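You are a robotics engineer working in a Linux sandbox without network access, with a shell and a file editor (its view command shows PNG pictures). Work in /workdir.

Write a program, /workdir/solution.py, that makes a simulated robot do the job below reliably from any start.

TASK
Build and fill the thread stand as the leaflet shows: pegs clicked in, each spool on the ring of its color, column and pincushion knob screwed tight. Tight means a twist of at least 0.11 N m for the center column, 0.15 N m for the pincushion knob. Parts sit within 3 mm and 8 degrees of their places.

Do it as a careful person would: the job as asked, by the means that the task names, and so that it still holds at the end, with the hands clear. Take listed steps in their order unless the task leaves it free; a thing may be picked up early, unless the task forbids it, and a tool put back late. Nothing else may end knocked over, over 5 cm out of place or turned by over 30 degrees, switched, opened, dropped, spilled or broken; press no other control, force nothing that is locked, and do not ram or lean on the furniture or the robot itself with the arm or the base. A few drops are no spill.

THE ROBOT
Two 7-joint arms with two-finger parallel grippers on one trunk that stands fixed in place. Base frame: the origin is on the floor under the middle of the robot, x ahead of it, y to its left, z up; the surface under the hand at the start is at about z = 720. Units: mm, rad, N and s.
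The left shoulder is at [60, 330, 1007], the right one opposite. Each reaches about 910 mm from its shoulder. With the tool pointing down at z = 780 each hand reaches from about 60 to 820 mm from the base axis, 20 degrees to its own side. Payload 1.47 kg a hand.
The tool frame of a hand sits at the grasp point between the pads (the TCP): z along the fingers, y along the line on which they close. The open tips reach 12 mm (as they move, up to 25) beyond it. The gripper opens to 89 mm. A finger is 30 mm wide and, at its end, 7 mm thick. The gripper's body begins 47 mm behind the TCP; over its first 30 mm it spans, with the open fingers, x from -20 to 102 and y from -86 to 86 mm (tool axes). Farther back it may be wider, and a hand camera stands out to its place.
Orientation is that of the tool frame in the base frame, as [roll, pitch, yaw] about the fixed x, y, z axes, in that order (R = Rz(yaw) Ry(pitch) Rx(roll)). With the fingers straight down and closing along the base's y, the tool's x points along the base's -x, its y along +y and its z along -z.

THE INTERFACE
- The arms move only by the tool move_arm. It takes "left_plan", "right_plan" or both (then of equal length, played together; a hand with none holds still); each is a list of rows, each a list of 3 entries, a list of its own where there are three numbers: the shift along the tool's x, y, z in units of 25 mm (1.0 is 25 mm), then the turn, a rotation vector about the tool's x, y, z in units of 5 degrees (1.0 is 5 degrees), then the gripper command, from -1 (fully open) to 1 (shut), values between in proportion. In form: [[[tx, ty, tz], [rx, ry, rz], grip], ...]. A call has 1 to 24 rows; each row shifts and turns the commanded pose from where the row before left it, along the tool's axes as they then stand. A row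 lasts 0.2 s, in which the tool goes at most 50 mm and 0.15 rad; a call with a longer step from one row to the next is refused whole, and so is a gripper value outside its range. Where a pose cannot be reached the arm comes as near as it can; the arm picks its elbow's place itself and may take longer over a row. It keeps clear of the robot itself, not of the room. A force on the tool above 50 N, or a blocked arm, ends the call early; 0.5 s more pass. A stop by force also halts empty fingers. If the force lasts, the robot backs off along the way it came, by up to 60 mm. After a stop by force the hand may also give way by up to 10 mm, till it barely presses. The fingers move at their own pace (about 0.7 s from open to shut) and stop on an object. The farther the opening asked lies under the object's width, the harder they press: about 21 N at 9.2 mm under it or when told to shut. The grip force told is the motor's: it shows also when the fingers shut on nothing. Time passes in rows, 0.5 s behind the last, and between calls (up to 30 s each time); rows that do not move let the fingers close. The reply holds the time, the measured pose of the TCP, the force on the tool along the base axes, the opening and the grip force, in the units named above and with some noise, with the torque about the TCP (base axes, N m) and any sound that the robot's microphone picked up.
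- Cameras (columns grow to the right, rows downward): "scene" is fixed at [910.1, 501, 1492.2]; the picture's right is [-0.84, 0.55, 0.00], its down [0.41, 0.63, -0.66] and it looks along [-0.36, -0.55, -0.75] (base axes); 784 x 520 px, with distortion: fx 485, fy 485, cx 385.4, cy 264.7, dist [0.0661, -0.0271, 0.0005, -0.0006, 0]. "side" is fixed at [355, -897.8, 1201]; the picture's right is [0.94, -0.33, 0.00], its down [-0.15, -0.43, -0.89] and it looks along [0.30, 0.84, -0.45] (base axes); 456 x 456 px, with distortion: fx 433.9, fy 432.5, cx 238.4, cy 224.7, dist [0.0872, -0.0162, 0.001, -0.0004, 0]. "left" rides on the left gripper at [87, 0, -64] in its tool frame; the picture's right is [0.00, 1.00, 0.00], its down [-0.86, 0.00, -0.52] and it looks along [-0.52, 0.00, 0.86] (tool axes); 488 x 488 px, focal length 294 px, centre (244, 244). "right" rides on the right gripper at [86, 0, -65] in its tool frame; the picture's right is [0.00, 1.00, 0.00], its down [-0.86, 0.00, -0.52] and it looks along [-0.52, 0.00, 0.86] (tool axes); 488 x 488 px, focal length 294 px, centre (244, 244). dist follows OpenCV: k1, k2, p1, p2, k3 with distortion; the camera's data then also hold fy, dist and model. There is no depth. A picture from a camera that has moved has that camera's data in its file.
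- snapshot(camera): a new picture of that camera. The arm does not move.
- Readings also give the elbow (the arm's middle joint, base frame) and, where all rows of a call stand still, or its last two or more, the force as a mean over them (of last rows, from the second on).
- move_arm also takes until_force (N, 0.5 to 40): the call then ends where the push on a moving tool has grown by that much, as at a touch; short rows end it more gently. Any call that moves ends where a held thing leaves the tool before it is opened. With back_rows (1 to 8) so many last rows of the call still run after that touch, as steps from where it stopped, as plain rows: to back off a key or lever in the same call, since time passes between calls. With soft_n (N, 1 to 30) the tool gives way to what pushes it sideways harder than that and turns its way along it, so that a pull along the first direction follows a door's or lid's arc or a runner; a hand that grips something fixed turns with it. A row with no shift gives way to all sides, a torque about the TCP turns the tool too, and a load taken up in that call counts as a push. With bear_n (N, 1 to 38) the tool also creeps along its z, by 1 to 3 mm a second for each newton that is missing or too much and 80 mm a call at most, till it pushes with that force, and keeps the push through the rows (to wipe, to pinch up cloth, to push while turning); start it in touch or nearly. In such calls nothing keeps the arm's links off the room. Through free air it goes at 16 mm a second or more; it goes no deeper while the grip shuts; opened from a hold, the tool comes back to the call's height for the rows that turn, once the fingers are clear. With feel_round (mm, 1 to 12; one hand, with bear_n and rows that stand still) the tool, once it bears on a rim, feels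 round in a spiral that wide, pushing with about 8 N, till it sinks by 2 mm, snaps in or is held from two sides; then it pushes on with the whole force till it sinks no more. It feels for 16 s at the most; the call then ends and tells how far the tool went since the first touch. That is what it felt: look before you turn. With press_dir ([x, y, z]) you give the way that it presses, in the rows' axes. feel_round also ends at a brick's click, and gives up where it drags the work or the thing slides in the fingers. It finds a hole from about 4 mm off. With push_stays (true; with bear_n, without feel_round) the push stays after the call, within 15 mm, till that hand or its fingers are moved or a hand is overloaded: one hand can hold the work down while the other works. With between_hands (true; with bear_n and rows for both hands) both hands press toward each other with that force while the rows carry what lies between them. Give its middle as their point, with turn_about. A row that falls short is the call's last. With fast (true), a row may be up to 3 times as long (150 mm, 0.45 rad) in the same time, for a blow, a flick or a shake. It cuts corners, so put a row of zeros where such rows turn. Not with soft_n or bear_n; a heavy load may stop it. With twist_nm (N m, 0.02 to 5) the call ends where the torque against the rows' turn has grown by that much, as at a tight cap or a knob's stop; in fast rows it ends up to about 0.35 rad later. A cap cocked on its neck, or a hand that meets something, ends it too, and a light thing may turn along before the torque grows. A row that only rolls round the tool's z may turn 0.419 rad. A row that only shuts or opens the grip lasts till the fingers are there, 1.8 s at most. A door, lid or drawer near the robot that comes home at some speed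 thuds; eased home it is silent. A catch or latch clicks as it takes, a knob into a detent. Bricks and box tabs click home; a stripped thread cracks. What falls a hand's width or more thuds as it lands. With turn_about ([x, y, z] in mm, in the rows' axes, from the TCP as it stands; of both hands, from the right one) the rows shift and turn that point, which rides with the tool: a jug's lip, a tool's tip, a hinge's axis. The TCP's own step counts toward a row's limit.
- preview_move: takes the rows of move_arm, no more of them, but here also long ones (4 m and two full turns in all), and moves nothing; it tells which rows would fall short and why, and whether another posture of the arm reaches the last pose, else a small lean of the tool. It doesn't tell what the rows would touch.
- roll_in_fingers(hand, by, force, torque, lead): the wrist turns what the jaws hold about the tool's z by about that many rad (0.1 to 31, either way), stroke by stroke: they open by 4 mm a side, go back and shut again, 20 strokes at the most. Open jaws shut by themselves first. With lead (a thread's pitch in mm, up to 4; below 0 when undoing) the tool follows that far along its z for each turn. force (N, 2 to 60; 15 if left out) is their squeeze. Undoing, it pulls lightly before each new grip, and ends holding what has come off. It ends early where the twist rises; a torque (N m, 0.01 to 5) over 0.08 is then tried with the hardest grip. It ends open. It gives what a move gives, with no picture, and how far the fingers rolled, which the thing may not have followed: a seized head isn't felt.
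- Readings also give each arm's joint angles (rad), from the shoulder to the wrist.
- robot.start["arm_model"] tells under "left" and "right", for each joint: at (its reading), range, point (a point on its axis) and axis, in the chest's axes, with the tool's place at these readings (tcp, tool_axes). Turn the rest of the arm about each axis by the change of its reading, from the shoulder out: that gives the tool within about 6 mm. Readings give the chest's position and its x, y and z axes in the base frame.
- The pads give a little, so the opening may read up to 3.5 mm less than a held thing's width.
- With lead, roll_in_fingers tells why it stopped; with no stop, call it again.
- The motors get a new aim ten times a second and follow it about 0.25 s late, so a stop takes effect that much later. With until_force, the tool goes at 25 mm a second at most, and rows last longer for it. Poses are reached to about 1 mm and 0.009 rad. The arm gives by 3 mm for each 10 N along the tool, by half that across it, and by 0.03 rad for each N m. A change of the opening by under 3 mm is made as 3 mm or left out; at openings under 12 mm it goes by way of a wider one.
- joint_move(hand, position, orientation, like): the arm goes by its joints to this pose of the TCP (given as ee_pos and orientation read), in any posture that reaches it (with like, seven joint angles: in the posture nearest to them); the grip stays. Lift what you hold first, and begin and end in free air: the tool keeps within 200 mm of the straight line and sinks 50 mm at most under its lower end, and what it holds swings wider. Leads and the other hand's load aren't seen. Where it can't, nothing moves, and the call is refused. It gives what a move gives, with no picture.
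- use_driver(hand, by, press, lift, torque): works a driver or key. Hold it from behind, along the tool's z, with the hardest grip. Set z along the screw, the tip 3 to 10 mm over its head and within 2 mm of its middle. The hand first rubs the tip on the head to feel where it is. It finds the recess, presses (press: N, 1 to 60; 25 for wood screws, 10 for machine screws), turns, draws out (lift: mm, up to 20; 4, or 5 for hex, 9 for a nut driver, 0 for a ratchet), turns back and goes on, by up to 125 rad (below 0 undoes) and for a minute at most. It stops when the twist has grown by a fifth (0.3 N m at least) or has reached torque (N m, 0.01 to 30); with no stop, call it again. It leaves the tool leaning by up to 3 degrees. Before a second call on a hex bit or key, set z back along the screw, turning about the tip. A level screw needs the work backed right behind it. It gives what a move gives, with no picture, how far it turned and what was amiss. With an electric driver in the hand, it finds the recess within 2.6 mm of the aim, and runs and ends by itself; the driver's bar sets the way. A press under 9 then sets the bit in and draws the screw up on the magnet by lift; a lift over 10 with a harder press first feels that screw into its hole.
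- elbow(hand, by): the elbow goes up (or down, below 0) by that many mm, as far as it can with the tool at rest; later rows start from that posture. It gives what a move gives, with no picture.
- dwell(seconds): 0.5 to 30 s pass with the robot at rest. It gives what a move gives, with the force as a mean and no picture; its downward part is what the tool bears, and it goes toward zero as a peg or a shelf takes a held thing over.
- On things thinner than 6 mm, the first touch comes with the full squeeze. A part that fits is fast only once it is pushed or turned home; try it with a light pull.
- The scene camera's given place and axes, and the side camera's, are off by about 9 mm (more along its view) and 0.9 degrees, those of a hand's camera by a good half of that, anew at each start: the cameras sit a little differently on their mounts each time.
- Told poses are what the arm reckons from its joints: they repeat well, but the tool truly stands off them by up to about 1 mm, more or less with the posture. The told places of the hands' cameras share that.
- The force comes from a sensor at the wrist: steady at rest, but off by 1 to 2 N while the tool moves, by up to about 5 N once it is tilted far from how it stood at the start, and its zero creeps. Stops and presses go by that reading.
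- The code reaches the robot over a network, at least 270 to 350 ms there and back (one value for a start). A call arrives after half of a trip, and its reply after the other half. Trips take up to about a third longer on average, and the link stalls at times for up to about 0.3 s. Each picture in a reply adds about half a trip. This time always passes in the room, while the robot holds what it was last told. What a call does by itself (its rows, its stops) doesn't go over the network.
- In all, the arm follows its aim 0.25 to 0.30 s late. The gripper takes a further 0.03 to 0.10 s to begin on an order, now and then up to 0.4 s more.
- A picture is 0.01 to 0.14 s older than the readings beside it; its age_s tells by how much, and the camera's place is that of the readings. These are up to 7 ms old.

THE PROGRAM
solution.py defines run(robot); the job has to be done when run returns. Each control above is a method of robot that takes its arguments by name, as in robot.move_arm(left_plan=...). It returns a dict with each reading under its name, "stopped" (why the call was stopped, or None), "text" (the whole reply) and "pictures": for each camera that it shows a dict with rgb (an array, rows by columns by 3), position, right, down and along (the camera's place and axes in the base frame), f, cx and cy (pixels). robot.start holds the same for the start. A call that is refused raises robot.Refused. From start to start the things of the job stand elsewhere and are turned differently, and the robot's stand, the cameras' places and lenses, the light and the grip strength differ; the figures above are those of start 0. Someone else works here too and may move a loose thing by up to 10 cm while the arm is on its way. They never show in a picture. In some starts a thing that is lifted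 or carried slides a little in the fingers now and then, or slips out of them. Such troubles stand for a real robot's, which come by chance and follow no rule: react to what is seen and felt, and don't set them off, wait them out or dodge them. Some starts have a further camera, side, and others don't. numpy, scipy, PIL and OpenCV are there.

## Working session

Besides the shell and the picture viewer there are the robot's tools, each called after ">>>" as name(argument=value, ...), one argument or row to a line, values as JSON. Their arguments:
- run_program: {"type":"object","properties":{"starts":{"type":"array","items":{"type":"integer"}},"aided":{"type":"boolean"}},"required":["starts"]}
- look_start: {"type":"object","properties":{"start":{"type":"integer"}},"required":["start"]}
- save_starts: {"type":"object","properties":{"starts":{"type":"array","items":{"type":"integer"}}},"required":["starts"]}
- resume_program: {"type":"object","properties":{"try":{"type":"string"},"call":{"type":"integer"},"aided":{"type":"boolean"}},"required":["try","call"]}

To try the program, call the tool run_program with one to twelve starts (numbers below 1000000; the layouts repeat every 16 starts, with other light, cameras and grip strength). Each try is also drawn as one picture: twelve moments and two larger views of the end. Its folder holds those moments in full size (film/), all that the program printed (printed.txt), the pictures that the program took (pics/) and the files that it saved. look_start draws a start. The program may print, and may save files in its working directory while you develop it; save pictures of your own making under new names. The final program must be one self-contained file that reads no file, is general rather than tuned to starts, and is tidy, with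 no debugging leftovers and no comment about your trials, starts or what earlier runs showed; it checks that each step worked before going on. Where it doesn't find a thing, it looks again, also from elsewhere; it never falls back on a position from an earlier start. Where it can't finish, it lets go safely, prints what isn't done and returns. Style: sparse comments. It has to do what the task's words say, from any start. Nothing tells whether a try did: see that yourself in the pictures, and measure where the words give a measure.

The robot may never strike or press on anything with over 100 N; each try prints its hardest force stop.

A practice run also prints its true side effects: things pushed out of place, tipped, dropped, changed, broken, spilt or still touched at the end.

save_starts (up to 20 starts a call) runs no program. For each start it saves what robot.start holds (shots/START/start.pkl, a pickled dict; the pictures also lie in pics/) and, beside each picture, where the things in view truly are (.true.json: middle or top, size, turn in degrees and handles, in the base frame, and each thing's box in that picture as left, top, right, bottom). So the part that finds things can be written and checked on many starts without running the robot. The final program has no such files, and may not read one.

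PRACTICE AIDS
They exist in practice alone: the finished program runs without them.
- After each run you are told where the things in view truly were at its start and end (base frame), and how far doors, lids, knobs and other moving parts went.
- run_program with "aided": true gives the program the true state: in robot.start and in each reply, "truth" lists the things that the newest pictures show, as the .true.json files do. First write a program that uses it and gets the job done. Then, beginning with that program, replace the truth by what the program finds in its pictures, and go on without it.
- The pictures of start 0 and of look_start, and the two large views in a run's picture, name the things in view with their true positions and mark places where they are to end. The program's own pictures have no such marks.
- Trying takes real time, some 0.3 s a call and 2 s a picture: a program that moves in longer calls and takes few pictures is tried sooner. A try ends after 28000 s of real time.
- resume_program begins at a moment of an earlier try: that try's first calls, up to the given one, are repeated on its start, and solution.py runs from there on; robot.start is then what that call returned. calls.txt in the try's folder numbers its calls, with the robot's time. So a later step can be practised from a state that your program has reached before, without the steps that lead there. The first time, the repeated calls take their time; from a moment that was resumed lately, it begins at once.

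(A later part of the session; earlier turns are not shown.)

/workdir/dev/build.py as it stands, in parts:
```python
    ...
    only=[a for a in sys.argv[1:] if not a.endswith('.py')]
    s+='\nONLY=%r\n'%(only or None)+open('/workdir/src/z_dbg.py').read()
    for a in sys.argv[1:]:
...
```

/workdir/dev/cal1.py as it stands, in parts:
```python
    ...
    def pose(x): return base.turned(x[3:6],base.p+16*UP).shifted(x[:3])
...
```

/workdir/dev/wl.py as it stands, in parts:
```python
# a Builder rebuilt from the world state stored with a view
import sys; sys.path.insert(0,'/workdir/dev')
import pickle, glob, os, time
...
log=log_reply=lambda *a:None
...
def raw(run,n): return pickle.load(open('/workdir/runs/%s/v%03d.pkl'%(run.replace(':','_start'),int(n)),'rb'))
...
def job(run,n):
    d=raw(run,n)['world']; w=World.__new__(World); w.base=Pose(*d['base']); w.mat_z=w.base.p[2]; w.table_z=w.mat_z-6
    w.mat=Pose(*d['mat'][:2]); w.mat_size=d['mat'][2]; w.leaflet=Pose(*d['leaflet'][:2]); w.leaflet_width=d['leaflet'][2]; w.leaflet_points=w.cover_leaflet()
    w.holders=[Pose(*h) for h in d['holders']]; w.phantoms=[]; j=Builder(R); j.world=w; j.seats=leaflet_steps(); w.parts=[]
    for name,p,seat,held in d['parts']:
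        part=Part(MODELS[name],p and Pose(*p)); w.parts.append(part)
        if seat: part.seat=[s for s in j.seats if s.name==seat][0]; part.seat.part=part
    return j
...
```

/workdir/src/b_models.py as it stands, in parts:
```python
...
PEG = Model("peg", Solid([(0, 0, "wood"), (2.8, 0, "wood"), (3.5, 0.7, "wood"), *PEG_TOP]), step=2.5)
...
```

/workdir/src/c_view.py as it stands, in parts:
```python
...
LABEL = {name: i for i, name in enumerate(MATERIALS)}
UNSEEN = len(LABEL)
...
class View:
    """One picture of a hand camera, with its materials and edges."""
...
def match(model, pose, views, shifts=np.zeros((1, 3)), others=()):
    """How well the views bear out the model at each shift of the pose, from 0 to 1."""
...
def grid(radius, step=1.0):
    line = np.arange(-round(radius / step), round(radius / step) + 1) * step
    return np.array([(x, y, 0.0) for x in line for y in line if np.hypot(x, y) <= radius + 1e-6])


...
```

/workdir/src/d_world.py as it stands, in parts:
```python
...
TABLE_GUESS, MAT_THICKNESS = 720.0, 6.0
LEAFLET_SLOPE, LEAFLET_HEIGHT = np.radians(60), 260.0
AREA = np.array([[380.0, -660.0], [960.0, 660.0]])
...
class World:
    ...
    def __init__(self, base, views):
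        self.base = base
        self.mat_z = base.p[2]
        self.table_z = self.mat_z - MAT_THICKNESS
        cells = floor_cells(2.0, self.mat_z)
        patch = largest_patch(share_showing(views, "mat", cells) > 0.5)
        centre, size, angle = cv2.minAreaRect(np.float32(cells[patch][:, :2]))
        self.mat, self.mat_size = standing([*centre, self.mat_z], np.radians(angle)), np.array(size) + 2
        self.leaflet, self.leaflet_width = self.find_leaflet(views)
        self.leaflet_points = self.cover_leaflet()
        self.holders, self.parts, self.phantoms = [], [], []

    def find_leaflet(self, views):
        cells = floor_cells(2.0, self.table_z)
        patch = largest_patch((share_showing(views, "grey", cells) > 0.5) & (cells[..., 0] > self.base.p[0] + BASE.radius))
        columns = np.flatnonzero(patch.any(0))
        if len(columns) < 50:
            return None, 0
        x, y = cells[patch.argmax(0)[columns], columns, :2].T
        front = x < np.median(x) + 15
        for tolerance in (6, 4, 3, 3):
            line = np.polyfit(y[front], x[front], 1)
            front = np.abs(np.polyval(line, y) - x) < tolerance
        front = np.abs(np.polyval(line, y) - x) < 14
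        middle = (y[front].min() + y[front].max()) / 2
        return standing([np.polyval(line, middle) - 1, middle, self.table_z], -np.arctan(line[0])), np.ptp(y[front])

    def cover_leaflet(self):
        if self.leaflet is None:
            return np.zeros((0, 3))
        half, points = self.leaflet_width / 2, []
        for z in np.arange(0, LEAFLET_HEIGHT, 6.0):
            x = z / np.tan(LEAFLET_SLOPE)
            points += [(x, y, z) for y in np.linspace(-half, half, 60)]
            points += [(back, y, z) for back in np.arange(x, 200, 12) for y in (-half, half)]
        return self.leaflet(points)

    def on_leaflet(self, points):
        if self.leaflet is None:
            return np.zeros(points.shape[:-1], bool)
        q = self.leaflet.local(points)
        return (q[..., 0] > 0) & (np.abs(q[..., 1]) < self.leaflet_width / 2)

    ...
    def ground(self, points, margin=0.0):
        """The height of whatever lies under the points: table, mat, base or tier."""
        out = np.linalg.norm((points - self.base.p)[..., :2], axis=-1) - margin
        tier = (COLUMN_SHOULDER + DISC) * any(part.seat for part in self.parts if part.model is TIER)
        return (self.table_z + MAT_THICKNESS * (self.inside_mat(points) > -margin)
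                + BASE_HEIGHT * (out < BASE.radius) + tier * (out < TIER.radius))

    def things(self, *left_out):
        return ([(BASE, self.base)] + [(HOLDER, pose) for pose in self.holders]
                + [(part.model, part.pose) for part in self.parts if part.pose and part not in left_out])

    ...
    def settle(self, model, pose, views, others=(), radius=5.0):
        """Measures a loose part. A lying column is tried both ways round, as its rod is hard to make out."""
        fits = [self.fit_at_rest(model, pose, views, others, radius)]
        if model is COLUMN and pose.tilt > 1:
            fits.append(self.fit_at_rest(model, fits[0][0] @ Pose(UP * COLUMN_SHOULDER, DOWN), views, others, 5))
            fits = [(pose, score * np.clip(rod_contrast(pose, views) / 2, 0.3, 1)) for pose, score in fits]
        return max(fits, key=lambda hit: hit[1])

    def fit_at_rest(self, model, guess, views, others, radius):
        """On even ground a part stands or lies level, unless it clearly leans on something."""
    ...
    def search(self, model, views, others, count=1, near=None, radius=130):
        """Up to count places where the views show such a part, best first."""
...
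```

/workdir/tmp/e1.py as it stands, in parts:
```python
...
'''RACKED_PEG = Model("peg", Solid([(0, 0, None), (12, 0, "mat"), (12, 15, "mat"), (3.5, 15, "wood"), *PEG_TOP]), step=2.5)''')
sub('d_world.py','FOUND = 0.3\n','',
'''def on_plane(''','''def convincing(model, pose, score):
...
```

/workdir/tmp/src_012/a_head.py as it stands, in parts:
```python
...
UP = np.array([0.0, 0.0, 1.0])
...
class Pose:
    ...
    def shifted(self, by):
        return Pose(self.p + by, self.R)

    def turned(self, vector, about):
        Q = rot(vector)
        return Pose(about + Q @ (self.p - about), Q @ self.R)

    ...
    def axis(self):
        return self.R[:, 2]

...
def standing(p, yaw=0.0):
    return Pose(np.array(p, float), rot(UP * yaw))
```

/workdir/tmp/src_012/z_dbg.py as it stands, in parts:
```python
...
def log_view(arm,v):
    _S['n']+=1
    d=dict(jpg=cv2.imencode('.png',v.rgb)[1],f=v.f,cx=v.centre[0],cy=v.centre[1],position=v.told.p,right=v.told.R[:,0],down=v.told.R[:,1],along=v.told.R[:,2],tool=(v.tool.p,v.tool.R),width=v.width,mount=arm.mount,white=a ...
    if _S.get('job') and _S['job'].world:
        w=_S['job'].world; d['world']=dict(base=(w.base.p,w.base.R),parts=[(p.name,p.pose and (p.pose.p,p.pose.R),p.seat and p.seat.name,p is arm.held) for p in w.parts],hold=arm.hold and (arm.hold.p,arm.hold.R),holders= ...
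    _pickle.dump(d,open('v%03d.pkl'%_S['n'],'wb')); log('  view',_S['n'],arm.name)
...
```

View /workdir/tmp/v.png

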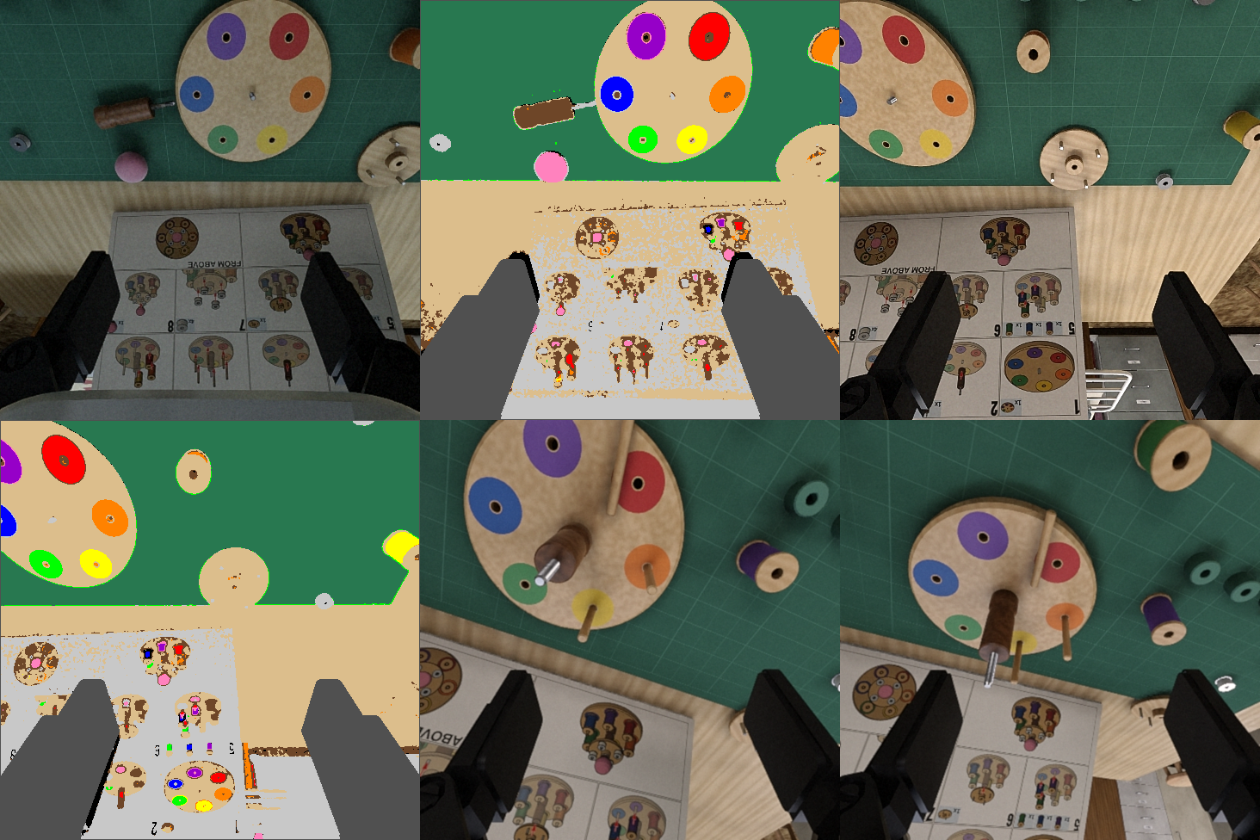

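```bash
cd /workdir; python3 - <<'E'
import sys; sys.path.insert(0,'/workdir/dev'); from ed import *
cut('d_world.py','    def find_leaflet(self, views):','    def on_leaflet','''    def find_leaflet(self, views):
        """The leaflet's lower edge: behind the base, the line where the table's wood gives way to bluer paper."""
        cells = np.stack(np.broadcast_arrays(np.arange(110, 270, 2.0)[:, None], np.arange(-450, 450, 6.0), 0.0), -1)
        best = 0.06, None
        for yaw in np.radians(np.arange(-14, 15)):
            frame, steps, counts = standing([*self.base.p[:2], self.table_z], yaw), 0, 0
            for view in views:
                index = view.index(frame(cells))
                blueness = 2 * np.log(view.smooth[index][..., 2] / view.smooth[index][..., 0])
                seen = ~np.isin(view.labels[index], [UNSEEN, LABEL["mat"]])
                seen = seen[4:] & seen[:-4]
                steps, counts = steps + np.clip(blueness[4:] - blueness[:-4], -0.1, 0.4) * seen, counts + seen
            steps = cv2.blur(steps / np.maximum(counts, 1), (int(LEAFLET_WIDTH / 6) + 1, 3), borderType=cv2.BORDER_CONSTANT)
            if steps.max() > best[0]:
                best = steps.max(), Pose(frame(cells[2:][np.unravel_index(steps.argmax(), steps.shape)]), frame.R)
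        log("leaflet", round(best[0], 2))  # dbg
        return best[1]

    def cover_leaflet(self):
        if self.leaflet is None:
            return np.zeros((0, 3))
        half, points = LEAFLET_WIDTH / 2, []
        for z in np.arange(0, LEAFLET_HEIGHT, 6.0):
            x = z / np.tan(LEAFLET_SLOPE)
            points += [(x, y, z) for y in np.linspace(-half, half, 60)]
            points += [(back, y, z) for back in np.arange(x, 200, 12) for y in (-half, half)]
        return self.leaflet(points)

''')
sub('d_world.py','self.leaflet, self.leaflet_width = self.find_leaflet(views)','self.leaflet = self.find_leaflet(views)','< self.leaflet_width / 2)','< LEAFLET_WIDTH / 2)',
'LEAFLET_SLOPE, LEAFLET_HEIGHT = np.radians(60), 260.0','LEAFLET_SLOPE, LEAFLET_HEIGHT, LEAFLET_WIDTH = np.radians(60), 260.0, 420.0',
'''        return max(fits, key=lambda hit: hit[1])

    def fit_at_rest''','''        pose, score = max(fits, key=lambda hit: hit[1])
        if model is PEG and abs(pose.axis[2]) < 0.8:
            # The edges of the mat and the base look like a lying peg, but they go on.
            further = [pose.shifted(side * PEG.height * pose.axis) for side in (-1, 1)]
            further += [pose.turned(side * 0.8 * UP, self.base.p) for side in (-1, 1) if self.ground(pose.p, 40) > self.mat_z + 1]
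            log("   ends", pose(PEG.middle).round(), round(score, 2), [round(float(match(PEG, other, views, grid(2), others).max()), 2) for other in further])  # dbg
            score -= max(max(match(PEG, other, views, grid(2), others).max() for other in further) - 0.3, 0)
        return pose, score

    def fit_at_rest''')
sub('z_dbg.py','w.leaflet.R,w.leaflet_width))','w.leaflet.R,420))')
E
sed -i 's/w.leaflet=Pose(\*d\[.leaflet.\]\[:2\]); w.leaflet_width=d\[.leaflet.\]\[2\];/w.leaflet=d["leaflet"] and Pose(*d["leaflet"][:2]);/' dev/wl.py
cd dev; cat >> wl.py <<'E'
def survey_views(run):
    V=[]
    for n in range(1,19):
        if (n-1)%9>=4: continue
        d=raw(run,n); hand=d['hand']; late=next((raw(run,k) for k in range(19,64) if os.path.exists('/workdir/runs/%s/v%03d.pkl'%(run.replace(':','_start'),k)) and raw(run,k)['hand']==hand),d); d['rgb']=cv2.imdecode(d['jpg'],1)
        V.append(View(d,d['width'],late['mount'],late['white']))
    return V
E
cat > t19.py <<'E'
from wl import *
import wl; wl.log=lambda *a:print(*a,end=' ')
for r in sorted(glob.glob('/workdir/runs/01[12]_*'))+sorted(glob.glob('/workdir/runs/009_*')):
    run=os.path.basename(r).replace('_start',':'); w=job(run,19).world; V=survey_views(run); t=time.time(); l=w.find_leaflet(V)
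    print(run,(l.p-w.base.p).round(),round(np.degrees(l.yaw)),'old',w.leaflet and ((w.leaflet.p-w.base.p).round(),round(np.degrees(w.leaflet.yaw),1)),round(time.time()-t,1))
E
python3 t19.py > ../tmp/a.txt 2>&1 &
cat > t20.py <<'E'
from wl import *
import wl; wl.log=print
for run,ns,near in (('012:47',(45,46),[592,114,726]),('012:47',(47,48),[592,114,726]),('012:47',(122,123),[540,0,726]),('012:40',(104,105),[560,200,726])):
    w=job(run,46 if ns[0]<50 else ns[0]).world; V=[view(run,n) for n in ns]; t=time.time(); print(run,ns)
    print('   =>',[(p(PEG.middle).round().tolist(),round(np.degrees(p.tilt)),round(float(sc),2)) for p,sc in w.search(PEG,V,w.things(),1,np.array(near))],round(time.time()-t))
for s in (35,40):
    run='012:%d'%s; w=job(run,19).world; V=survey_views(run)
    print('   =>',[(p(PEG.middle).round().tolist(),round(np.degrees(p.tilt)),round(float(sc),2)) for p,sc in w.search(PEG,V,w.things(),1,np.array([480,w.base.p[1]+50,726]))])
E
python3 t20.py; wait; cat ../tmp/a.txt
```

```text
012:47 (45, 46)
   ends [587.  99. 744.] 0.62 [0.01, 0.15, 0.16, 0.06]
   ends [567.  59. 745.] 0.47 [0.04, 0.0, 0.42, 0.25]
   ends [609.  98. 744.] 0.41 [0.08, 0.27, 0.14, 0.07]
   ends [472. 187. 722.] 0.42 [0.0, 0.13]
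   ends [583.  32. 744.] 0.34 [0.01, 0.01, 0.23, 0.11]
   ends [576. 129. 742.] 0.4 [0.0, 0.06, 0.2, 0.31]
   => [([587.0, 99.0, 744.0], 90, 0.62)] 11
012:47 (47, 48)
   ends [587.  98. 744.] 0.65 [0.01, 0.15, 0.16, 0.09]
   ends [611. 103. 744.] 0.44 [0.11, 0.19, 0.18, 0.11]
   ends [655.  59. 744.] 0.18 [0.07, 0.17, 0.08, 0.17]
   ends [563.  65. 745.] 0.39 [0.05, 0.01, 0.3, 0.11]
   ends [722. 182. 734.] 0.32 [0.0, 0.23, 0.17, 0.0]
   ends [648. 100. 744.] 0.31 [0.28, 0.09, 0.12, 0.13]
   ends [643.  69. 744.] 0.25 [0.04, 0.25, 0.22, 0.16]
   => [([587.0, 98.0, 744.0], 90, 0.65)] 10
012:47 (122, 123)
   ends [678.   7. 743.] 0.47 [0.05, 0.0, 0.23, 0.0]
   ends [663.   3. 746.] 0.43 [0.06, 0.0, 0.15, 0.0]
   ends [442. -61. 722.] 0.43 [0.2, 0.01]
   ends [442. -95. 722.] 0.47 [0.13, 0.01]
   ends [440.  57. 722.] 0.46 [0.11, 0.01]
   ends [441. 117. 722.] 0.42 [0.31, 0.02]
   ends [442.  80. 722.] 0.4 [0.16, 0.01]
   ends [400.  74. 722.] 0.42 [0.57, 0.21]
   => [([646.0, -1.0, 779.0], 5, 0.53)] 9
012:40 (104, 105)
   ends [472. 144. 723.] 0.48 [0.42, 0.0]
   ends [441. 269. 723.] 0.46 [0.34, 0.0]
   ends [441. 312. 723.] 0.4 [0.37, 0.01]
   ends [473. 307. 725.] 0.42 [0.41, 0.39]
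   ends [474. 339. 726.] 0.44 [0.43, 0.42]
   ends [474. 162. 726.] 0.43 [0.4, 0.11]
   ends [598. 147. 745.] 0.39 [0.01, 0.05, 0.05, 0.3]
   ends [473. 271. 726.] 0.44 [0.44, 0.41]
   ends [474. 191. 727.] 0.43 [0.4, 0.43]
   => [] 7
   ends [ 474. -131.  724.] 0.53 [0.45, 0.56]
   ends [474.  58. 722.] 0.56 [0.55, 0.56]
   ends [559. -64. 741.] 0.6 [0.05, 0.03, 0.51, 0.41]
   ends [559. -48. 744.] 0.53 [0.04, 0.02, 0.38, 0.39]
   ends [473. -39. 725.] 0.55 [0.58, 0.6]
   ends [473.   2. 724.] 0.55 [0.57, 0.54]
   ends [475. 105. 721.] 0.48 [0.59, 0.58]
   ends [475. 121. 723.] 0.47 [0.52, 0.57]
   ends [473.  17. 726.] 0.56 [0.56, 0.55]
   => []
   ends [475. 148. 722.] 0.56 [0.56, 0.63]
   ends [473.  -5. 721.] 0.57 [0.63, 0.63]
   ends [473. 119. 721.] 0.59 [0.47, 0.62]
   ends [473.  56. 722.] 0.57 [0.65, 0.63]
   ends [472.  82. 726.] 0.57 [0.67, 0.61]
   ends [473. 242. 722.] 0.6 [0.62, 0.47]
   ends [559.  97. 747.] 0.57 [0.03, 0.03, 0.26, 0.35]
   ends [474. 279. 720.] 0.58 [0.66, 0.64]
   ends [556.  72. 752.] 0.53 [0.01, 0.09, 0.21, 0.27]
   => [([556.0, 72.0, 752.0], 101, 0.53)]
leaflet 0.27 011:32 [162.   0.  -6.] 0 old (array([163.,   1.,  -6.]), np.float64(-0.1)) 0.3
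leaflet 0.26 011:34 [178. -81.  -6.] -3 old (array([179., -79.,  -6.]), np.float64(-3.0)) 0.3
leaflet 0.21 012:35 [178. 105.  -6.] -5 old (array([178., 105.,  -6.]), np.float64(-4.8)) 0.3
leaflet 0.25 012:36 [160.   0.  -6.] -2 old (array([161.,   2.,  -6.]), np.float64(-1.7)) 0.3
leaflet 0.27 012:40 [175.   3.  -6.] 7 old (array([178.,   3.,  -6.]), np.float64(6.8)) 0.3
leaflet 0.25 012:43 [181. -18.  -6.] -2 old (array([184., -16.,  -6.]), np.float64(-2.5)) 0.3
leaflet 0.23 012:45 [182.  -2.  -6.] 3 old None 0.3
leaflet 0.25 012:47 [166.  -3.  -6.] -1 old (array([172.,   2.,  -6.]), np.float64(-0.5)) 0.3
leaflet 0.26 012:48 [162.   0.  -6.] 0 old (array([164.,   1.,  -6.]), np.float64(-0.3)) 0.3
leaflet 0.25 012:50 [178. -81.  -6.] -3 old (array([180., -78.,  -6.]), np.float64(-3.1)) 0.3
leaflet 0.24 009:17 [179. -24.  -6.] 2 old (array([180., -18.,  -6.]), np.float64(1.4)) 0.3
leaflet 0.23 009:21 [183.  22.  -6.] 5 old (array([184.,  25.,  -6.]), np.float64(5.5)) 0.3
leaflet 0.24 009:22 [176.  33.  -6.] -3 old (array([181.,  34.,  -6.]), np.float64(-4.0)) 0.3
leaflet 0.23 009:23 [176.  21.  -6.] 1 old (array([178.,  24.,  -6.]), np.float64(0.9)) 0.3
leaflet 0.25 009:26 [182.   4.  -6.] 9 old (array([177.,  55.,  -6.]), np.float64(8.9)) 0.3
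leaflet 0.29 009:28 [152.  15.  -6.] -1 old (array([153.,  20.,  -6.]), np.float64(-0.8)) 0.3
```

```bash
cd /workdir; ls; wc -l src/*.py; ls dev; free -m; nproc
```

```text
dev
pics
runs
shots
solution.py
src
start0
tmp
   85 src/a_head.py
  124 src/b_models.py
  231 src/c_view.py
  328 src/d_world.py
  230 src/e_arm.py
  249 src/f_plan.py
  700 src/g_job.py
   40 src/z_dbg.py
 1987 total
base0.py
build.py
cal0.py
cal1.py
cal2.py
cal3.py
col1.py
collect.py
crops.py
drift.py
ds.py
ed.py
fing.py
k1.py
k2.py
k3.py
lg.sh
lib.py
meas0.py
meas1.py
mon.sh
psheet.py
shape.py
shape2.py
shape3.py
shape4.py
sheet.py
slid.py
slid2.py
st.py
t1.py
t10.py
t11.py
t12.py
t13.py
t14.py
t15.py
t16.py
t17.py
t18.py
t19.py
t2.py
t20.py
t3.py
t4.py
t5.py
t6.py
t7.py
t8.py
t9.py
tri.py
v0.py
vlib.py
wl.py
x_cal.py
x_f.py
               total        used        free      shared  buff/cache   available
Mem:            3984         362        3384          13         475        3621
Swap:              0           0           0
2
```

```bash
cd /workdir; cat src/a_head.py src/b_models.py
```

```text
"""Builds and fills the thread stand with two arms, guided by the hand cameras and by touch."""
import copy
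import itertools
import re
from contextlib import suppress
from dataclasses import dataclass

import cv2
import numpy as np
from scipy.optimize import least_squares
from scipy.spatial.transform import Rotation

UP = np.array([0.0, 0.0, 1.0])
DOWN = np.diag([-1.0, 1.0, -1.0])


def rot(vector):
    return cv2.Rodrigues(np.array(vector, float))[0]


def unit(v):
    return v / np.maximum(np.linalg.norm(v, axis=-1, keepdims=True), 1e-9)


def wrap(angle, period=2 * np.pi):
    return (angle + period / 2) % period - period / 2


def heading(angle):
    return np.array([np.cos(angle), np.sin(angle), 0.0])


def swing(a, b):
    """Shortest rotation vector that takes the direction a to b."""
    normal = np.array([a[1] * b[2] - a[2] * b[1], a[2] * b[0] - a[0] * b[2], a[0] * b[1] - a[1] * b[0]])
    sine = np.sqrt(normal @ normal)
    return normal * np.arctan2(sine, a @ b) / max(sine, 1e-12)


def between(a, b):
    return np.arccos(min(max(a @ b, -1.0), 1.0))


@dataclass
class Pose:
    p: np.ndarray
    R: np.ndarray

    def __call__(self, points):
        return np.asarray(points, float) @ self.R.T + self.p

    def __matmul__(self, other):
        return Pose(self(other.p), self.R @ other.R)

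    def inverse(self):
        return Pose(-self.p @ self.R, self.R.T)

    def local(self, points):
        return (points - self.p) @ self.R

    def shifted(self, by):
        return Pose(self.p + by, self.R)

    def turned(self, vector, about):
        Q = rot(vector)
        return Pose(about + Q @ (self.p - about), Q @ self.R)

    @property
    def axis(self):
        return self.R[:, 2]

    @property
    def tilt(self):
        return between(self.axis, UP)

    @property
    def yaw(self):
        x = rot(swing(self.axis, UP)) @ self.R[:, 0]
        return np.arctan2(x[1], x[0])


def standing(p, yaw=0.0):
    return Pose(np.array(p, float), rot(UP * yaw))


# ---------------------------------------------------------------- the parts

COLORS = ["yellow", "orange", "red", "purple", "blue", "green"]


class Solid:
    """A turned shape. The profile runs (radius, height, material from there on) from its underside to its top."""

    def __init__(self, profile, at=(0.0, 0.0), smooth=()):
        self.r, self.h = np.array([node[:2] for node in profile], float).T
        self.materials = [node[2] for node in profile]
        self.at = np.array([*at, 0.0])
        self.smooth = smooth

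    def radius(self, h):
        return np.interp(h, self.h + 1e-6 * np.arange(len(self.h)), self.r, left=-1, right=-1)

    def contains(self, points, margin):
        q = points - self.at
        rho, h = np.hypot(q[..., 0], q[..., 1]), q[..., 2]
        return rho < np.minimum(self.radius(h - margin), self.radius(h + margin)) - margin

    def stretches(self):
        for i in range(len(self.r) - 1):
            dr, dh = self.r[i + 1] - self.r[i], self.h[i + 1] - self.h[i]
            yield self.r[i], self.h[i], dr, dh, np.hypot(dr, dh), self.materials[i]

    def ring(self, r, h, angles):
        return self.at + np.stack(np.broadcast_arrays(r * np.cos(angles), r * np.sin(angles), h), -1)

    def core(self):
        h = np.linspace(self.h[0], self.h[-1], 9)[1:-1, None]
        return self.ring(0.6 * self.radius(h), h, np.arange(6)).reshape(-1, 3)

    def outline(self, eye, step):
        """Points and tangents of the rims and silhouettes, as seen from the eye."""
        x, y, z = eye - self.at
        for i in np.flatnonzero(self.r):
            angles = np.linspace(0, 2 * np.pi, max(10, int(6.3 * self.r[i] / step)), endpoint=False)
            if i in self.smooth:
                out = x * np.cos(angles) + y * np.sin(angles) - self.r[i]
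                facing = np.outer(np.diff(self.h)[i - 1:i + 1], out).T - np.diff(self.r)[i - 1:i + 1] * (z - self.h[i])
                angles = angles[facing.prod(1) < 0]
            yield self.ring(self.r[i], self.h[i], angles), self.ring(1, 0, angles + np.pi / 2) - self.at
        for r, h, dr, dh, length, _ in self.stretches():
            cosine = (r + dr * (z - h) / dh) / max(np.hypot(x, y), 1e-6) if dh else 2
            if abs(cosine) < 1 and length > 2:
                count = max(1, int(length / step))
                t = (np.arange(count) + 0.5) / count
                for angle in np.arctan2(y, x) + np.array([-1, 1]) * np.arccos(cosine):
                    along = (dr * heading(angle) + dh * UP) / length
                    yield self.ring(r + t * dr, h + t * dh, angle), np.tile(along, (count, 1))

    def skin(self, step):
        """Points, normals and materials all over the surface."""
        for r, h, dr, dh, length, material in self.stretches():
            count = max(1, round(length / step))
            for t in (np.arange(count) + 0.5) / count:
                angles = np.linspace(0, 2 * np.pi, max(6, int(6.3 * (r + t * dr) / step)), endpoint=False)
                normals = (self.ring(dh, -dr, angles + t) - self.at) / length
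                yield self.ring(r + t * dr, h + t * dh, angles + t), normals, [material] * len(angles)


class Model:
    def __init__(self, kind, *solids, color=None, step=3.0):
        self.kind, self.solids, self.color, self.step = kind, solids, color, step
        self.height = max(s.h.max() for s in solids)
        self.radius = solids[0].r.max()
        self.middle = UP * self.height / 2
        self.size = np.hypot(self.radius, self.height / 2)
        points, normals, materials = zip(*(piece for s in solids for piece in s.skin(step)))
        self.points, self.normals = np.vstack(points), np.vstack(normals)
        self.materials = np.concatenate(materials)
        angles = np.linspace(0, 2 * np.pi, 24, endpoint=False)
        self.hull = np.vstack([s.ring(r, h, angles) for s in solids for r, h in zip(s.r, s.h)] + [self.points])
        self.cloud = self.hull[np.unique(np.round(self.hull / (1.4 * step)), axis=0, return_index=True)[1]]

    def hides(self, points, eye):
        """Whether the model stands between the eye and each point, all in its own frame."""
        rays = unit(eye - points)
        reach = np.linalg.norm(points - self.middle, axis=1).max() + self.size
        depths = np.r_[0.8, 1.6, np.arange(2.5, min(reach, 200), 2.5)]
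        probes = points[:, None] + rays[:, None] * depths[:, None]
        return np.any([s.contains(probes, 0.15).any(1) for s in self.solids if s.h[-1] > s.h[0]], 0)

    def outline(self, eye, step):
        points, tangents = map(np.vstack, zip(*(piece for s in self.solids for piece in s.outline(eye, step))))
        seen = ~self.hides(points, eye)
        return points[seen], tangents[seen]


BASE_HEIGHT, STUD_TOP, RING_PITCH, RING_RADIUS, PEG_DEPTH = 16.0, 28.0, 62.0, 19.3, 12.0
COLUMN_SHOULDER, DISC, HUB_TOP, PIN_TOP, PIN_PITCH = 66.0, 5.8, 18.0, 22.0, 34.0
RINGS = {color: RING_PITCH * heading(i * np.pi / 3) + BASE_HEIGHT * UP for i, color in enumerate(COLORS)}
PINS = [PIN_PITCH * heading(i * np.pi / 2) + DISC * UP for i in range(4)]

BASE = Model(
    "base",
    Solid([(0, 0, None), (85.7, 0, None), (85.9, 13, None), (83, BASE_HEIGHT, "wood"), (0, BASE_HEIGHT, None)]),
    *[Solid([(RING_RADIUS, BASE_HEIGHT, color), (3.6, BASE_HEIGHT, None)], at=at[:2]) for color, at in RINGS.items()],
    step=6.0)
COLUMN = Model("column", Solid(
    [(3, 0, "walnut"), (12.8, 0, "walnut"), (12.8, 14.3, "walnut"), (10.8, 19.8, "walnut"), (12, 25.5, "walnut"),
     (12, 65, "walnut"), (11, COLUMN_SHOULDER, "walnut"), (3, COLUMN_SHOULDER, "grey"), (3, 92.5, "grey"),
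     (2, 94, None), (0, 94, None)], smooth=(2, 3, 4, 5, 8)))
PEG_TOP = [(3.5, 65.3, "wood"), (2.8, 66, "wood"), (0, 66, None)]
PEG = Model("peg", Solid([(0, 0, "wood"), (2.8, 0, "wood"), (3.5, 0.7, "wood"), *PEG_TOP]), step=2.5)
HOLDER = Model("holder", Solid([(0, 0, "mat"), (12, 0, "mat"), (12, 15, "mat"), (4, 15, None)]))
RACKED_PEG = Model("peg", Solid([(0, 0, None), (12, 0, "mat"), (12, 15, "mat"), (3.5, 15, "wood"), *PEG_TOP]), step=2.5)
SPOOLS = {color: Model("spool", Solid(
    [(4.1, 0, "wood"), (15, 0, "wood"), (15, 2.8, "wood"), (13.9, 2.8, color), (13.9, 41.2, "wood"),
     (15, 41.2, "wood"), (15, 44, "wood"), (4.1, 44, None)]), color=color) for color in COLORS}
TIER = Model(
    "tier",
    Solid([(3.5, 0, "wood"), (45.8, 0, "wood"), (45.8, DISC, "wood"), (11.9, DISC, "wood"), (11.9, HUB_TOP, "wood"),
           (3.5, HUB_TOP, None)]),
    *[Solid([(2.5, DISC, None), (2.5, PIN_TOP, "grey"), (0, PIN_TOP, None)], at=at[:2]) for at in PINS],
    step=4.0)
BOBBIN = Model("bobbin", Solid([(3, 0, "steel"), (10.3, 0, "grey"), (10.3, 11.5, "steel"), (3, 11.5, None)]), step=2.0)
KNOB = Model("knob", Solid(
    [(3, 0, "walnut"), (11, 0, "walnut"), (16, 11.5, "pink"), (20.5, 17, "pink"), (21.3, 23, "pink"),
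     (19.3, 31.5, "pink"), (10.3, 38.3, "pink"), (0, 40, None)], smooth=(3, 4, 5, 6)))
```

```bash
cd /workdir; cat src/c_view.py
```

```text
# ---------------------------------------------------------------- the gripper's shape

LENS = np.array([86.3, 0.0, -64.6])
CAMERA = Pose(LENS, rot([0, -0.5432, 0]) @ rot(UP * np.pi / 2))


def tip_reach(width):
    return np.sqrt(55 ** 2 - (width / 2 - 8.8) ** 2) - 29.6


def finger_boxes(width):
    """Low and high corners, in the tool frame, of boxes that enclose the fingers and their links."""
    inner, tip = width / 2, tip_reach(width)
    one = [([-15, inner, tip - 18], [15, inner + 7.5, tip]),
           ([-15, inner, tip - 40], [15, inner + 13, tip - 18]),
           ([-16, inner, tip - 52], [16, inner + 27, tip - 40]),
           ([-20, inner, -95], [20, inner + 42, tip - 52])]
    mirrored = [([lo[0], -hi[1], lo[2]], [hi[0], -lo[1], hi[2]]) for lo, hi in one]
    return np.array(one + mirrored, float)


BODY_BOXES = np.array([([-20, -45, -77], [20, 45, -47]),
                       ([20, -46, -110], [103, 46, -47]),
                       ([-45, -62, -290], [50, 62, -77])], float)


def corners(boxes):
    return boxes[:, list(itertools.product((0, 1), repeat=3)), [0, 1, 2]]


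# ---------------------------------------------------------------- pictures

# Each material is a line of (red/green, blue/green, brightness), as logarithms and relative to the mat.
MATERIALS = {
    "mat": [(0, 0, 0.5), (0.06, 0.02, -1.0)],
    "wood": [(0.59, 0.01, 0.9), (0.72, -0.27, -0.2)],
    "walnut": [(0.76, 0, 0.2), (0.9, -0.18, -0.6)],
    "grey": [(0.52, 0.15, 1.2), (0.49, 0.18, -0.4)],
    "black": [(0.5, 0.18, -0.9), (0.5, 0.18, -2.6)],
    "pink": [(0.76, 0.3, 0.9), (1.02, 0.3, 0)],
    "yellow": [(0.58, -0.44, 0.8), (0.68, -1.14, -0.3)],
    "orange": [(0.88, -0.32, 0.6), (1.22, -0.86, -0.4)],
    "red": [(1.2, 0.15, 0.4), (1.75, 0.08, -0.9)],
    "purple": [(0.7, 0.6, 0.5), (0.92, 0.87, -0.8)],
    "blue": [(0.22, 0.5, 0.5), (-0.1, 0.76, -0.7)],
    "green": [(0.14, -0.11, 0.5), (-0.25, -0.44, -0.6)],
}
LABEL = {name: i for i, name in enumerate(MATERIALS)}
UNSEEN = len(LABEL)
EDGE_BINS = 8


def shades(rgb):
    logs = np.log(cv2.GaussianBlur(rgb.astype(np.float32), (0, 0), 0.7) + 6)
    return np.dstack([logs[..., 0] - logs[..., 1], logs[..., 2] - logs[..., 1], logs.mean(-1)])


def mat_shade(images):
    shade = np.vstack([shades(rgb)[::4, ::4].reshape(-1, 3) for rgb in images])
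    greenish = (shade[:, 0] < -0.25) & (shade[:, 1] < 0.05) & (shade[:, 1] > shade[:, 0])
    return np.median(shade[greenish], 0) if greenish.sum() > 200 else None


def classify(rgb, white):
    weights = np.float32([1, 1, 0.22])
    shade = (shades(rgb) - np.float32(white)) * weights
    distances = []
    for start, end in np.float32(list(MATERIALS.values())) * weights:
        offset, line = shade - start, end - start
        along = np.clip(offset @ line / (line @ line), 0, 1)
        distances.append(((offset - along[..., None] * line) ** 2).sum(-1))
    return np.argmin(distances, 0).astype(np.uint8)


class View:
    """One picture of a hand camera, with its materials and edges."""

    def __init__(self, picture, width, mount, white):
        self.rgb, self.width = picture["rgb"], width
        self.f, self.centre = picture["f"], np.array([picture["cx"], picture["cy"]])
        self.limit = np.array(self.rgb.shape[1::-1]) - 1
        u, _, vt = np.linalg.svd(np.array([picture["right"], picture["down"], picture["along"]], float).T)
        self.told = Pose(np.array(picture["position"], float), u @ vt)
        self.correct(mount)
        self.smooth = cv2.GaussianBlur(np.sqrt(self.rgb.astype(np.float32) + 8), (0, 0), 0.7)
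        self.labels = classify(self.rgb, white)
        self.labels[[0, -1]] = self.labels[:, [0, -1]] = UNSEEN
        for box in corners(finger_boxes(width)):
            box[:, 2] = np.maximum(box[:, 2], -50)
            outline = cv2.convexHull(self.project(self.tool(box)).round().astype(np.int32))
            cv2.fillConvexPoly(self.labels, outline, UNSEEN)
            cv2.polylines(self.labels, [outline], True, UNSEEN, 7)
        gx, gy = (cv2.Sobel(self.smooth, cv2.CV_32F, *order) / 8 for order in ((1, 0), (0, 1)))
        straight, diagonal = (gx * gx - gy * gy).sum(-1), 2 * (gx * gy).sum(-1)
        self.ridges = np.empty((EDGE_BINS, *straight.shape), np.uint8)
        for i, angle in enumerate(np.arange(EDGE_BINS) * 2 * np.pi / EDGE_BINS):
            power = np.maximum(np.cos(angle) * straight + np.sin(angle) * diagonal, 0)
            self.ridges[i] = 255 * cv2.GaussianBlur(power / (power + 0.04), (0, 0), 0.8)

    def correct(self, mount):
        self.tool, self.camera = self.told @ CAMERA.inverse(), self.told @ Pose(mount[:3], rot(mount[3:]))

    def from_tool(self):
        """The same view with the tool's frame in place of the base frame."""
        view = copy.copy(self)
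        view.camera = self.tool.inverse() @ self.camera
        return view

    def project(self, points):
        q = self.camera.local(points)
        return q[..., :2] / np.maximum(q[..., 2:], 1) * self.f + self.centre

    def index(self, points):
        pixels = np.clip(self.project(points) + 0.5, 0, self.limit).astype(int)
        return pixels[..., 1], pixels[..., 0]

    def label(self, points):
        return self.labels[self.index(points)]

    def shows(self, model, pose, others):
        """The share of the model that lies in the picture and not behind the fingers or other things."""
        points = pose(model.solids[0].core())
        return ((self.label(points) != UNSEEN) & self.uncovered(points, others)).mean()

    def normals(self, points, tangents):
        return unit((np.cross(points - self.camera.p, tangents) @ self.camera.R)[:, :2])

    def uncovered(self, points, others):
        seen = np.ones(len(points), bool)
        middle = points.mean(0) if len(points) else self.camera.p
        sight, spread = unit(self.camera.p - middle), np.linalg.norm(points - middle, axis=1).max(initial=0)
        for model, pose in others:
            offset = pose(model.middle) - middle
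            if np.linalg.norm(offset - max(offset @ sight, 0) * sight) < model.size + spread:
                seen &= ~model.hides(pose.local(points), pose.local(self.camera.p))
        return seen

    def outline(self, model, pose, others=()):
        points, tangents = model.outline(pose.local(self.camera.p), 0.75 * model.step)
        points, tangents = pose(points), tangents @ pose.R.T
        seen = self.uncovered(points, others)
        return points[seen], self.normals(points[seen], tangents[seen])

    def surface(self, model, pose, others=()):
        eye = pose.local(self.camera.p)
        seen = ((unit(eye - model.points) * model.normals).sum(1) > 0.3) & (model.materials != None)  # noqa: E711
        # A steel face looks grey only while it mirrors the ceiling.
        seen &= (model.materials != "steel") | (abs(pose.axis[2]) > 0.7)
        seen[seen] = ~model.hides(model.points[seen], eye) if seen.any() else []
        seen[seen] = self.uncovered(pose(model.points[seen]), others)
        return pose(model.points[seen]), np.where(model.materials == "steel", "grey", model.materials)[seen]

    def edges(self, points, normals, reach):
        """For each point, the offset in pixels to the best edge along its normal, and that edge's weight."""
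        t = np.arange(-reach - 1.5, reach + 1.6, 0.5)
        at = (self.project(points)[:, None] + t[:, None] * normals[:, None]).astype(np.float32)
        profile = cv2.remap(self.smooth, at[..., 0], at[..., 1], cv2.INTER_LINEAR, borderMode=cv2.BORDER_REPLICATE)
        slope = np.linalg.norm(profile[:, 4:] - profile[:, :-4], axis=-1)
        before, here, after = slope[:, :-2], slope[:, 1:-1], slope[:, 2:]
        merit = np.sqrt(here) * ((here >= before) & (here > after)) / (1 + (t[3:-3] / reach) ** 2)
        best = (np.arange(len(points)), merit.argmax(1))
        nudge = 0.25 * (before - after)[best] / np.minimum((before - 2 * here + after)[best], -1e-6)
        weight = here[best] / (here[best] + 0.5) * (merit[best] > 0) * (self.label(points) != UNSEEN)
        return t[3:-3][best[1]] + np.clip(nudge, -0.3, 0.3), weight


# ---------------------------------------------------------------- finding and measuring parts

def match(model, pose, views, shifts=np.zeros((1, 3)), others=()):
    """How well the views bear out the model at each shift of the pose, from 0 to 1."""
    hits, counts = {}, {}

    def tally(key, values, seen):
        hits[key] = hits.get(key, 0) + (values * seen).sum(1)
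        counts[key] = counts.get(key, 0) + seen.sum(1)

    for view in views:
        points, materials = view.surface(model, pose, others)
        for material in set(materials):
            chosen = points[materials == material]
            thinning = 1 + len(chosen) // 60
            labels = view.label(chosen[::thinning] + shifts[:, None])
            tally(material, labels == LABEL[material], (labels != UNSEEN) * thinning)
        points, normals = view.outline(model, pose, others)
        bins = np.round(np.arctan2(normals[:, 1], normals[:, 0]) * EDGE_BINS / np.pi).astype(int) % EDGE_BINS
        index = view.index(points + shifts[:, None])
        tally("edge", view.ridges[(bins, *index)] / 255, view.labels[index] != UNSEEN)
    if len(hits) < 2:
        return np.zeros(len(shifts))
    edge = hits.pop("edge") / (counts.pop("edge") + 8)
    weights = np.sqrt(list(counts.values())) + 1e-6
    shares = [(hits[key] + 0.1) / (counts[key] + 1) for key in counts]
    return edge * np.exp((weights * np.log(shares)).sum(0) / weights.sum(0))


def refine(model, pose, views, slack, others=()):
    """Fits the outline to the edges in the views. Slack: the expected error of the pose along and about the axes."""
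    prior, moved = np.diag(1 / np.square(slack)), np.zeros(6)
    for reach in (5, 4, 3, 2, 2):
        centre, rows = pose(model.middle), []
        for view in views:
            points, normals = view.outline(model, pose, others)
            if len(points):
                offsets, weights = view.edges(points, normals, reach)
                q = view.camera.local(points)
                slopes = np.c_[normals, -(normals * q[:, :2]).sum(1) / q[:, 2]] * view.f / q[:, 2:] @ view.camera.R.T
                rows.append(np.c_[slopes, np.cross(points - centre, slopes), offsets, weights * 150 / (len(points) + 30)])
        if not rows:
            break
        rows = np.vstack(rows)
        slopes, offsets, step = rows[:, :6], rows[:, 6], np.zeros(6)
        for scale in np.array([1, 0.7, 0.5, 0.35, 0.25]) * reach:
            weighted = slopes.T * rows[:, 7] / (1 + ((slopes @ step - offsets) / scale) ** 2)
            step = np.linalg.solve(weighted @ slopes + prior, weighted @ offsets - prior @ moved)
        moved += step
        pose = pose.turned(step[3:], centre).shifted(step[:3])
    return pose


def grid(radius, step=1.0):
    line = np.arange(-round(radius / step), round(radius / step) + 1) * step
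    return np.array([(x, y, 0.0) for x in line for y in line if np.hypot(x, y) <= radius + 1e-6])


def track(model, pose, views, slack, others, shifts, turns=(0,)):
    """The model's pose among the shifts and turns of a guess, and its match."""
    poses = [pose.turned(UP * turn, pose.p) for turn in turns]
    scores = np.array([match(model, turned, views, shifts, others) for turned in poses])
    turn, shift = np.unravel_index(scores.argmax(), scores.shape)
    pose = refine(model, poses[turn].shifted(shifts[shift]), views, slack, others)
    return pose, match(model, pose, views, others=others)[0]
```

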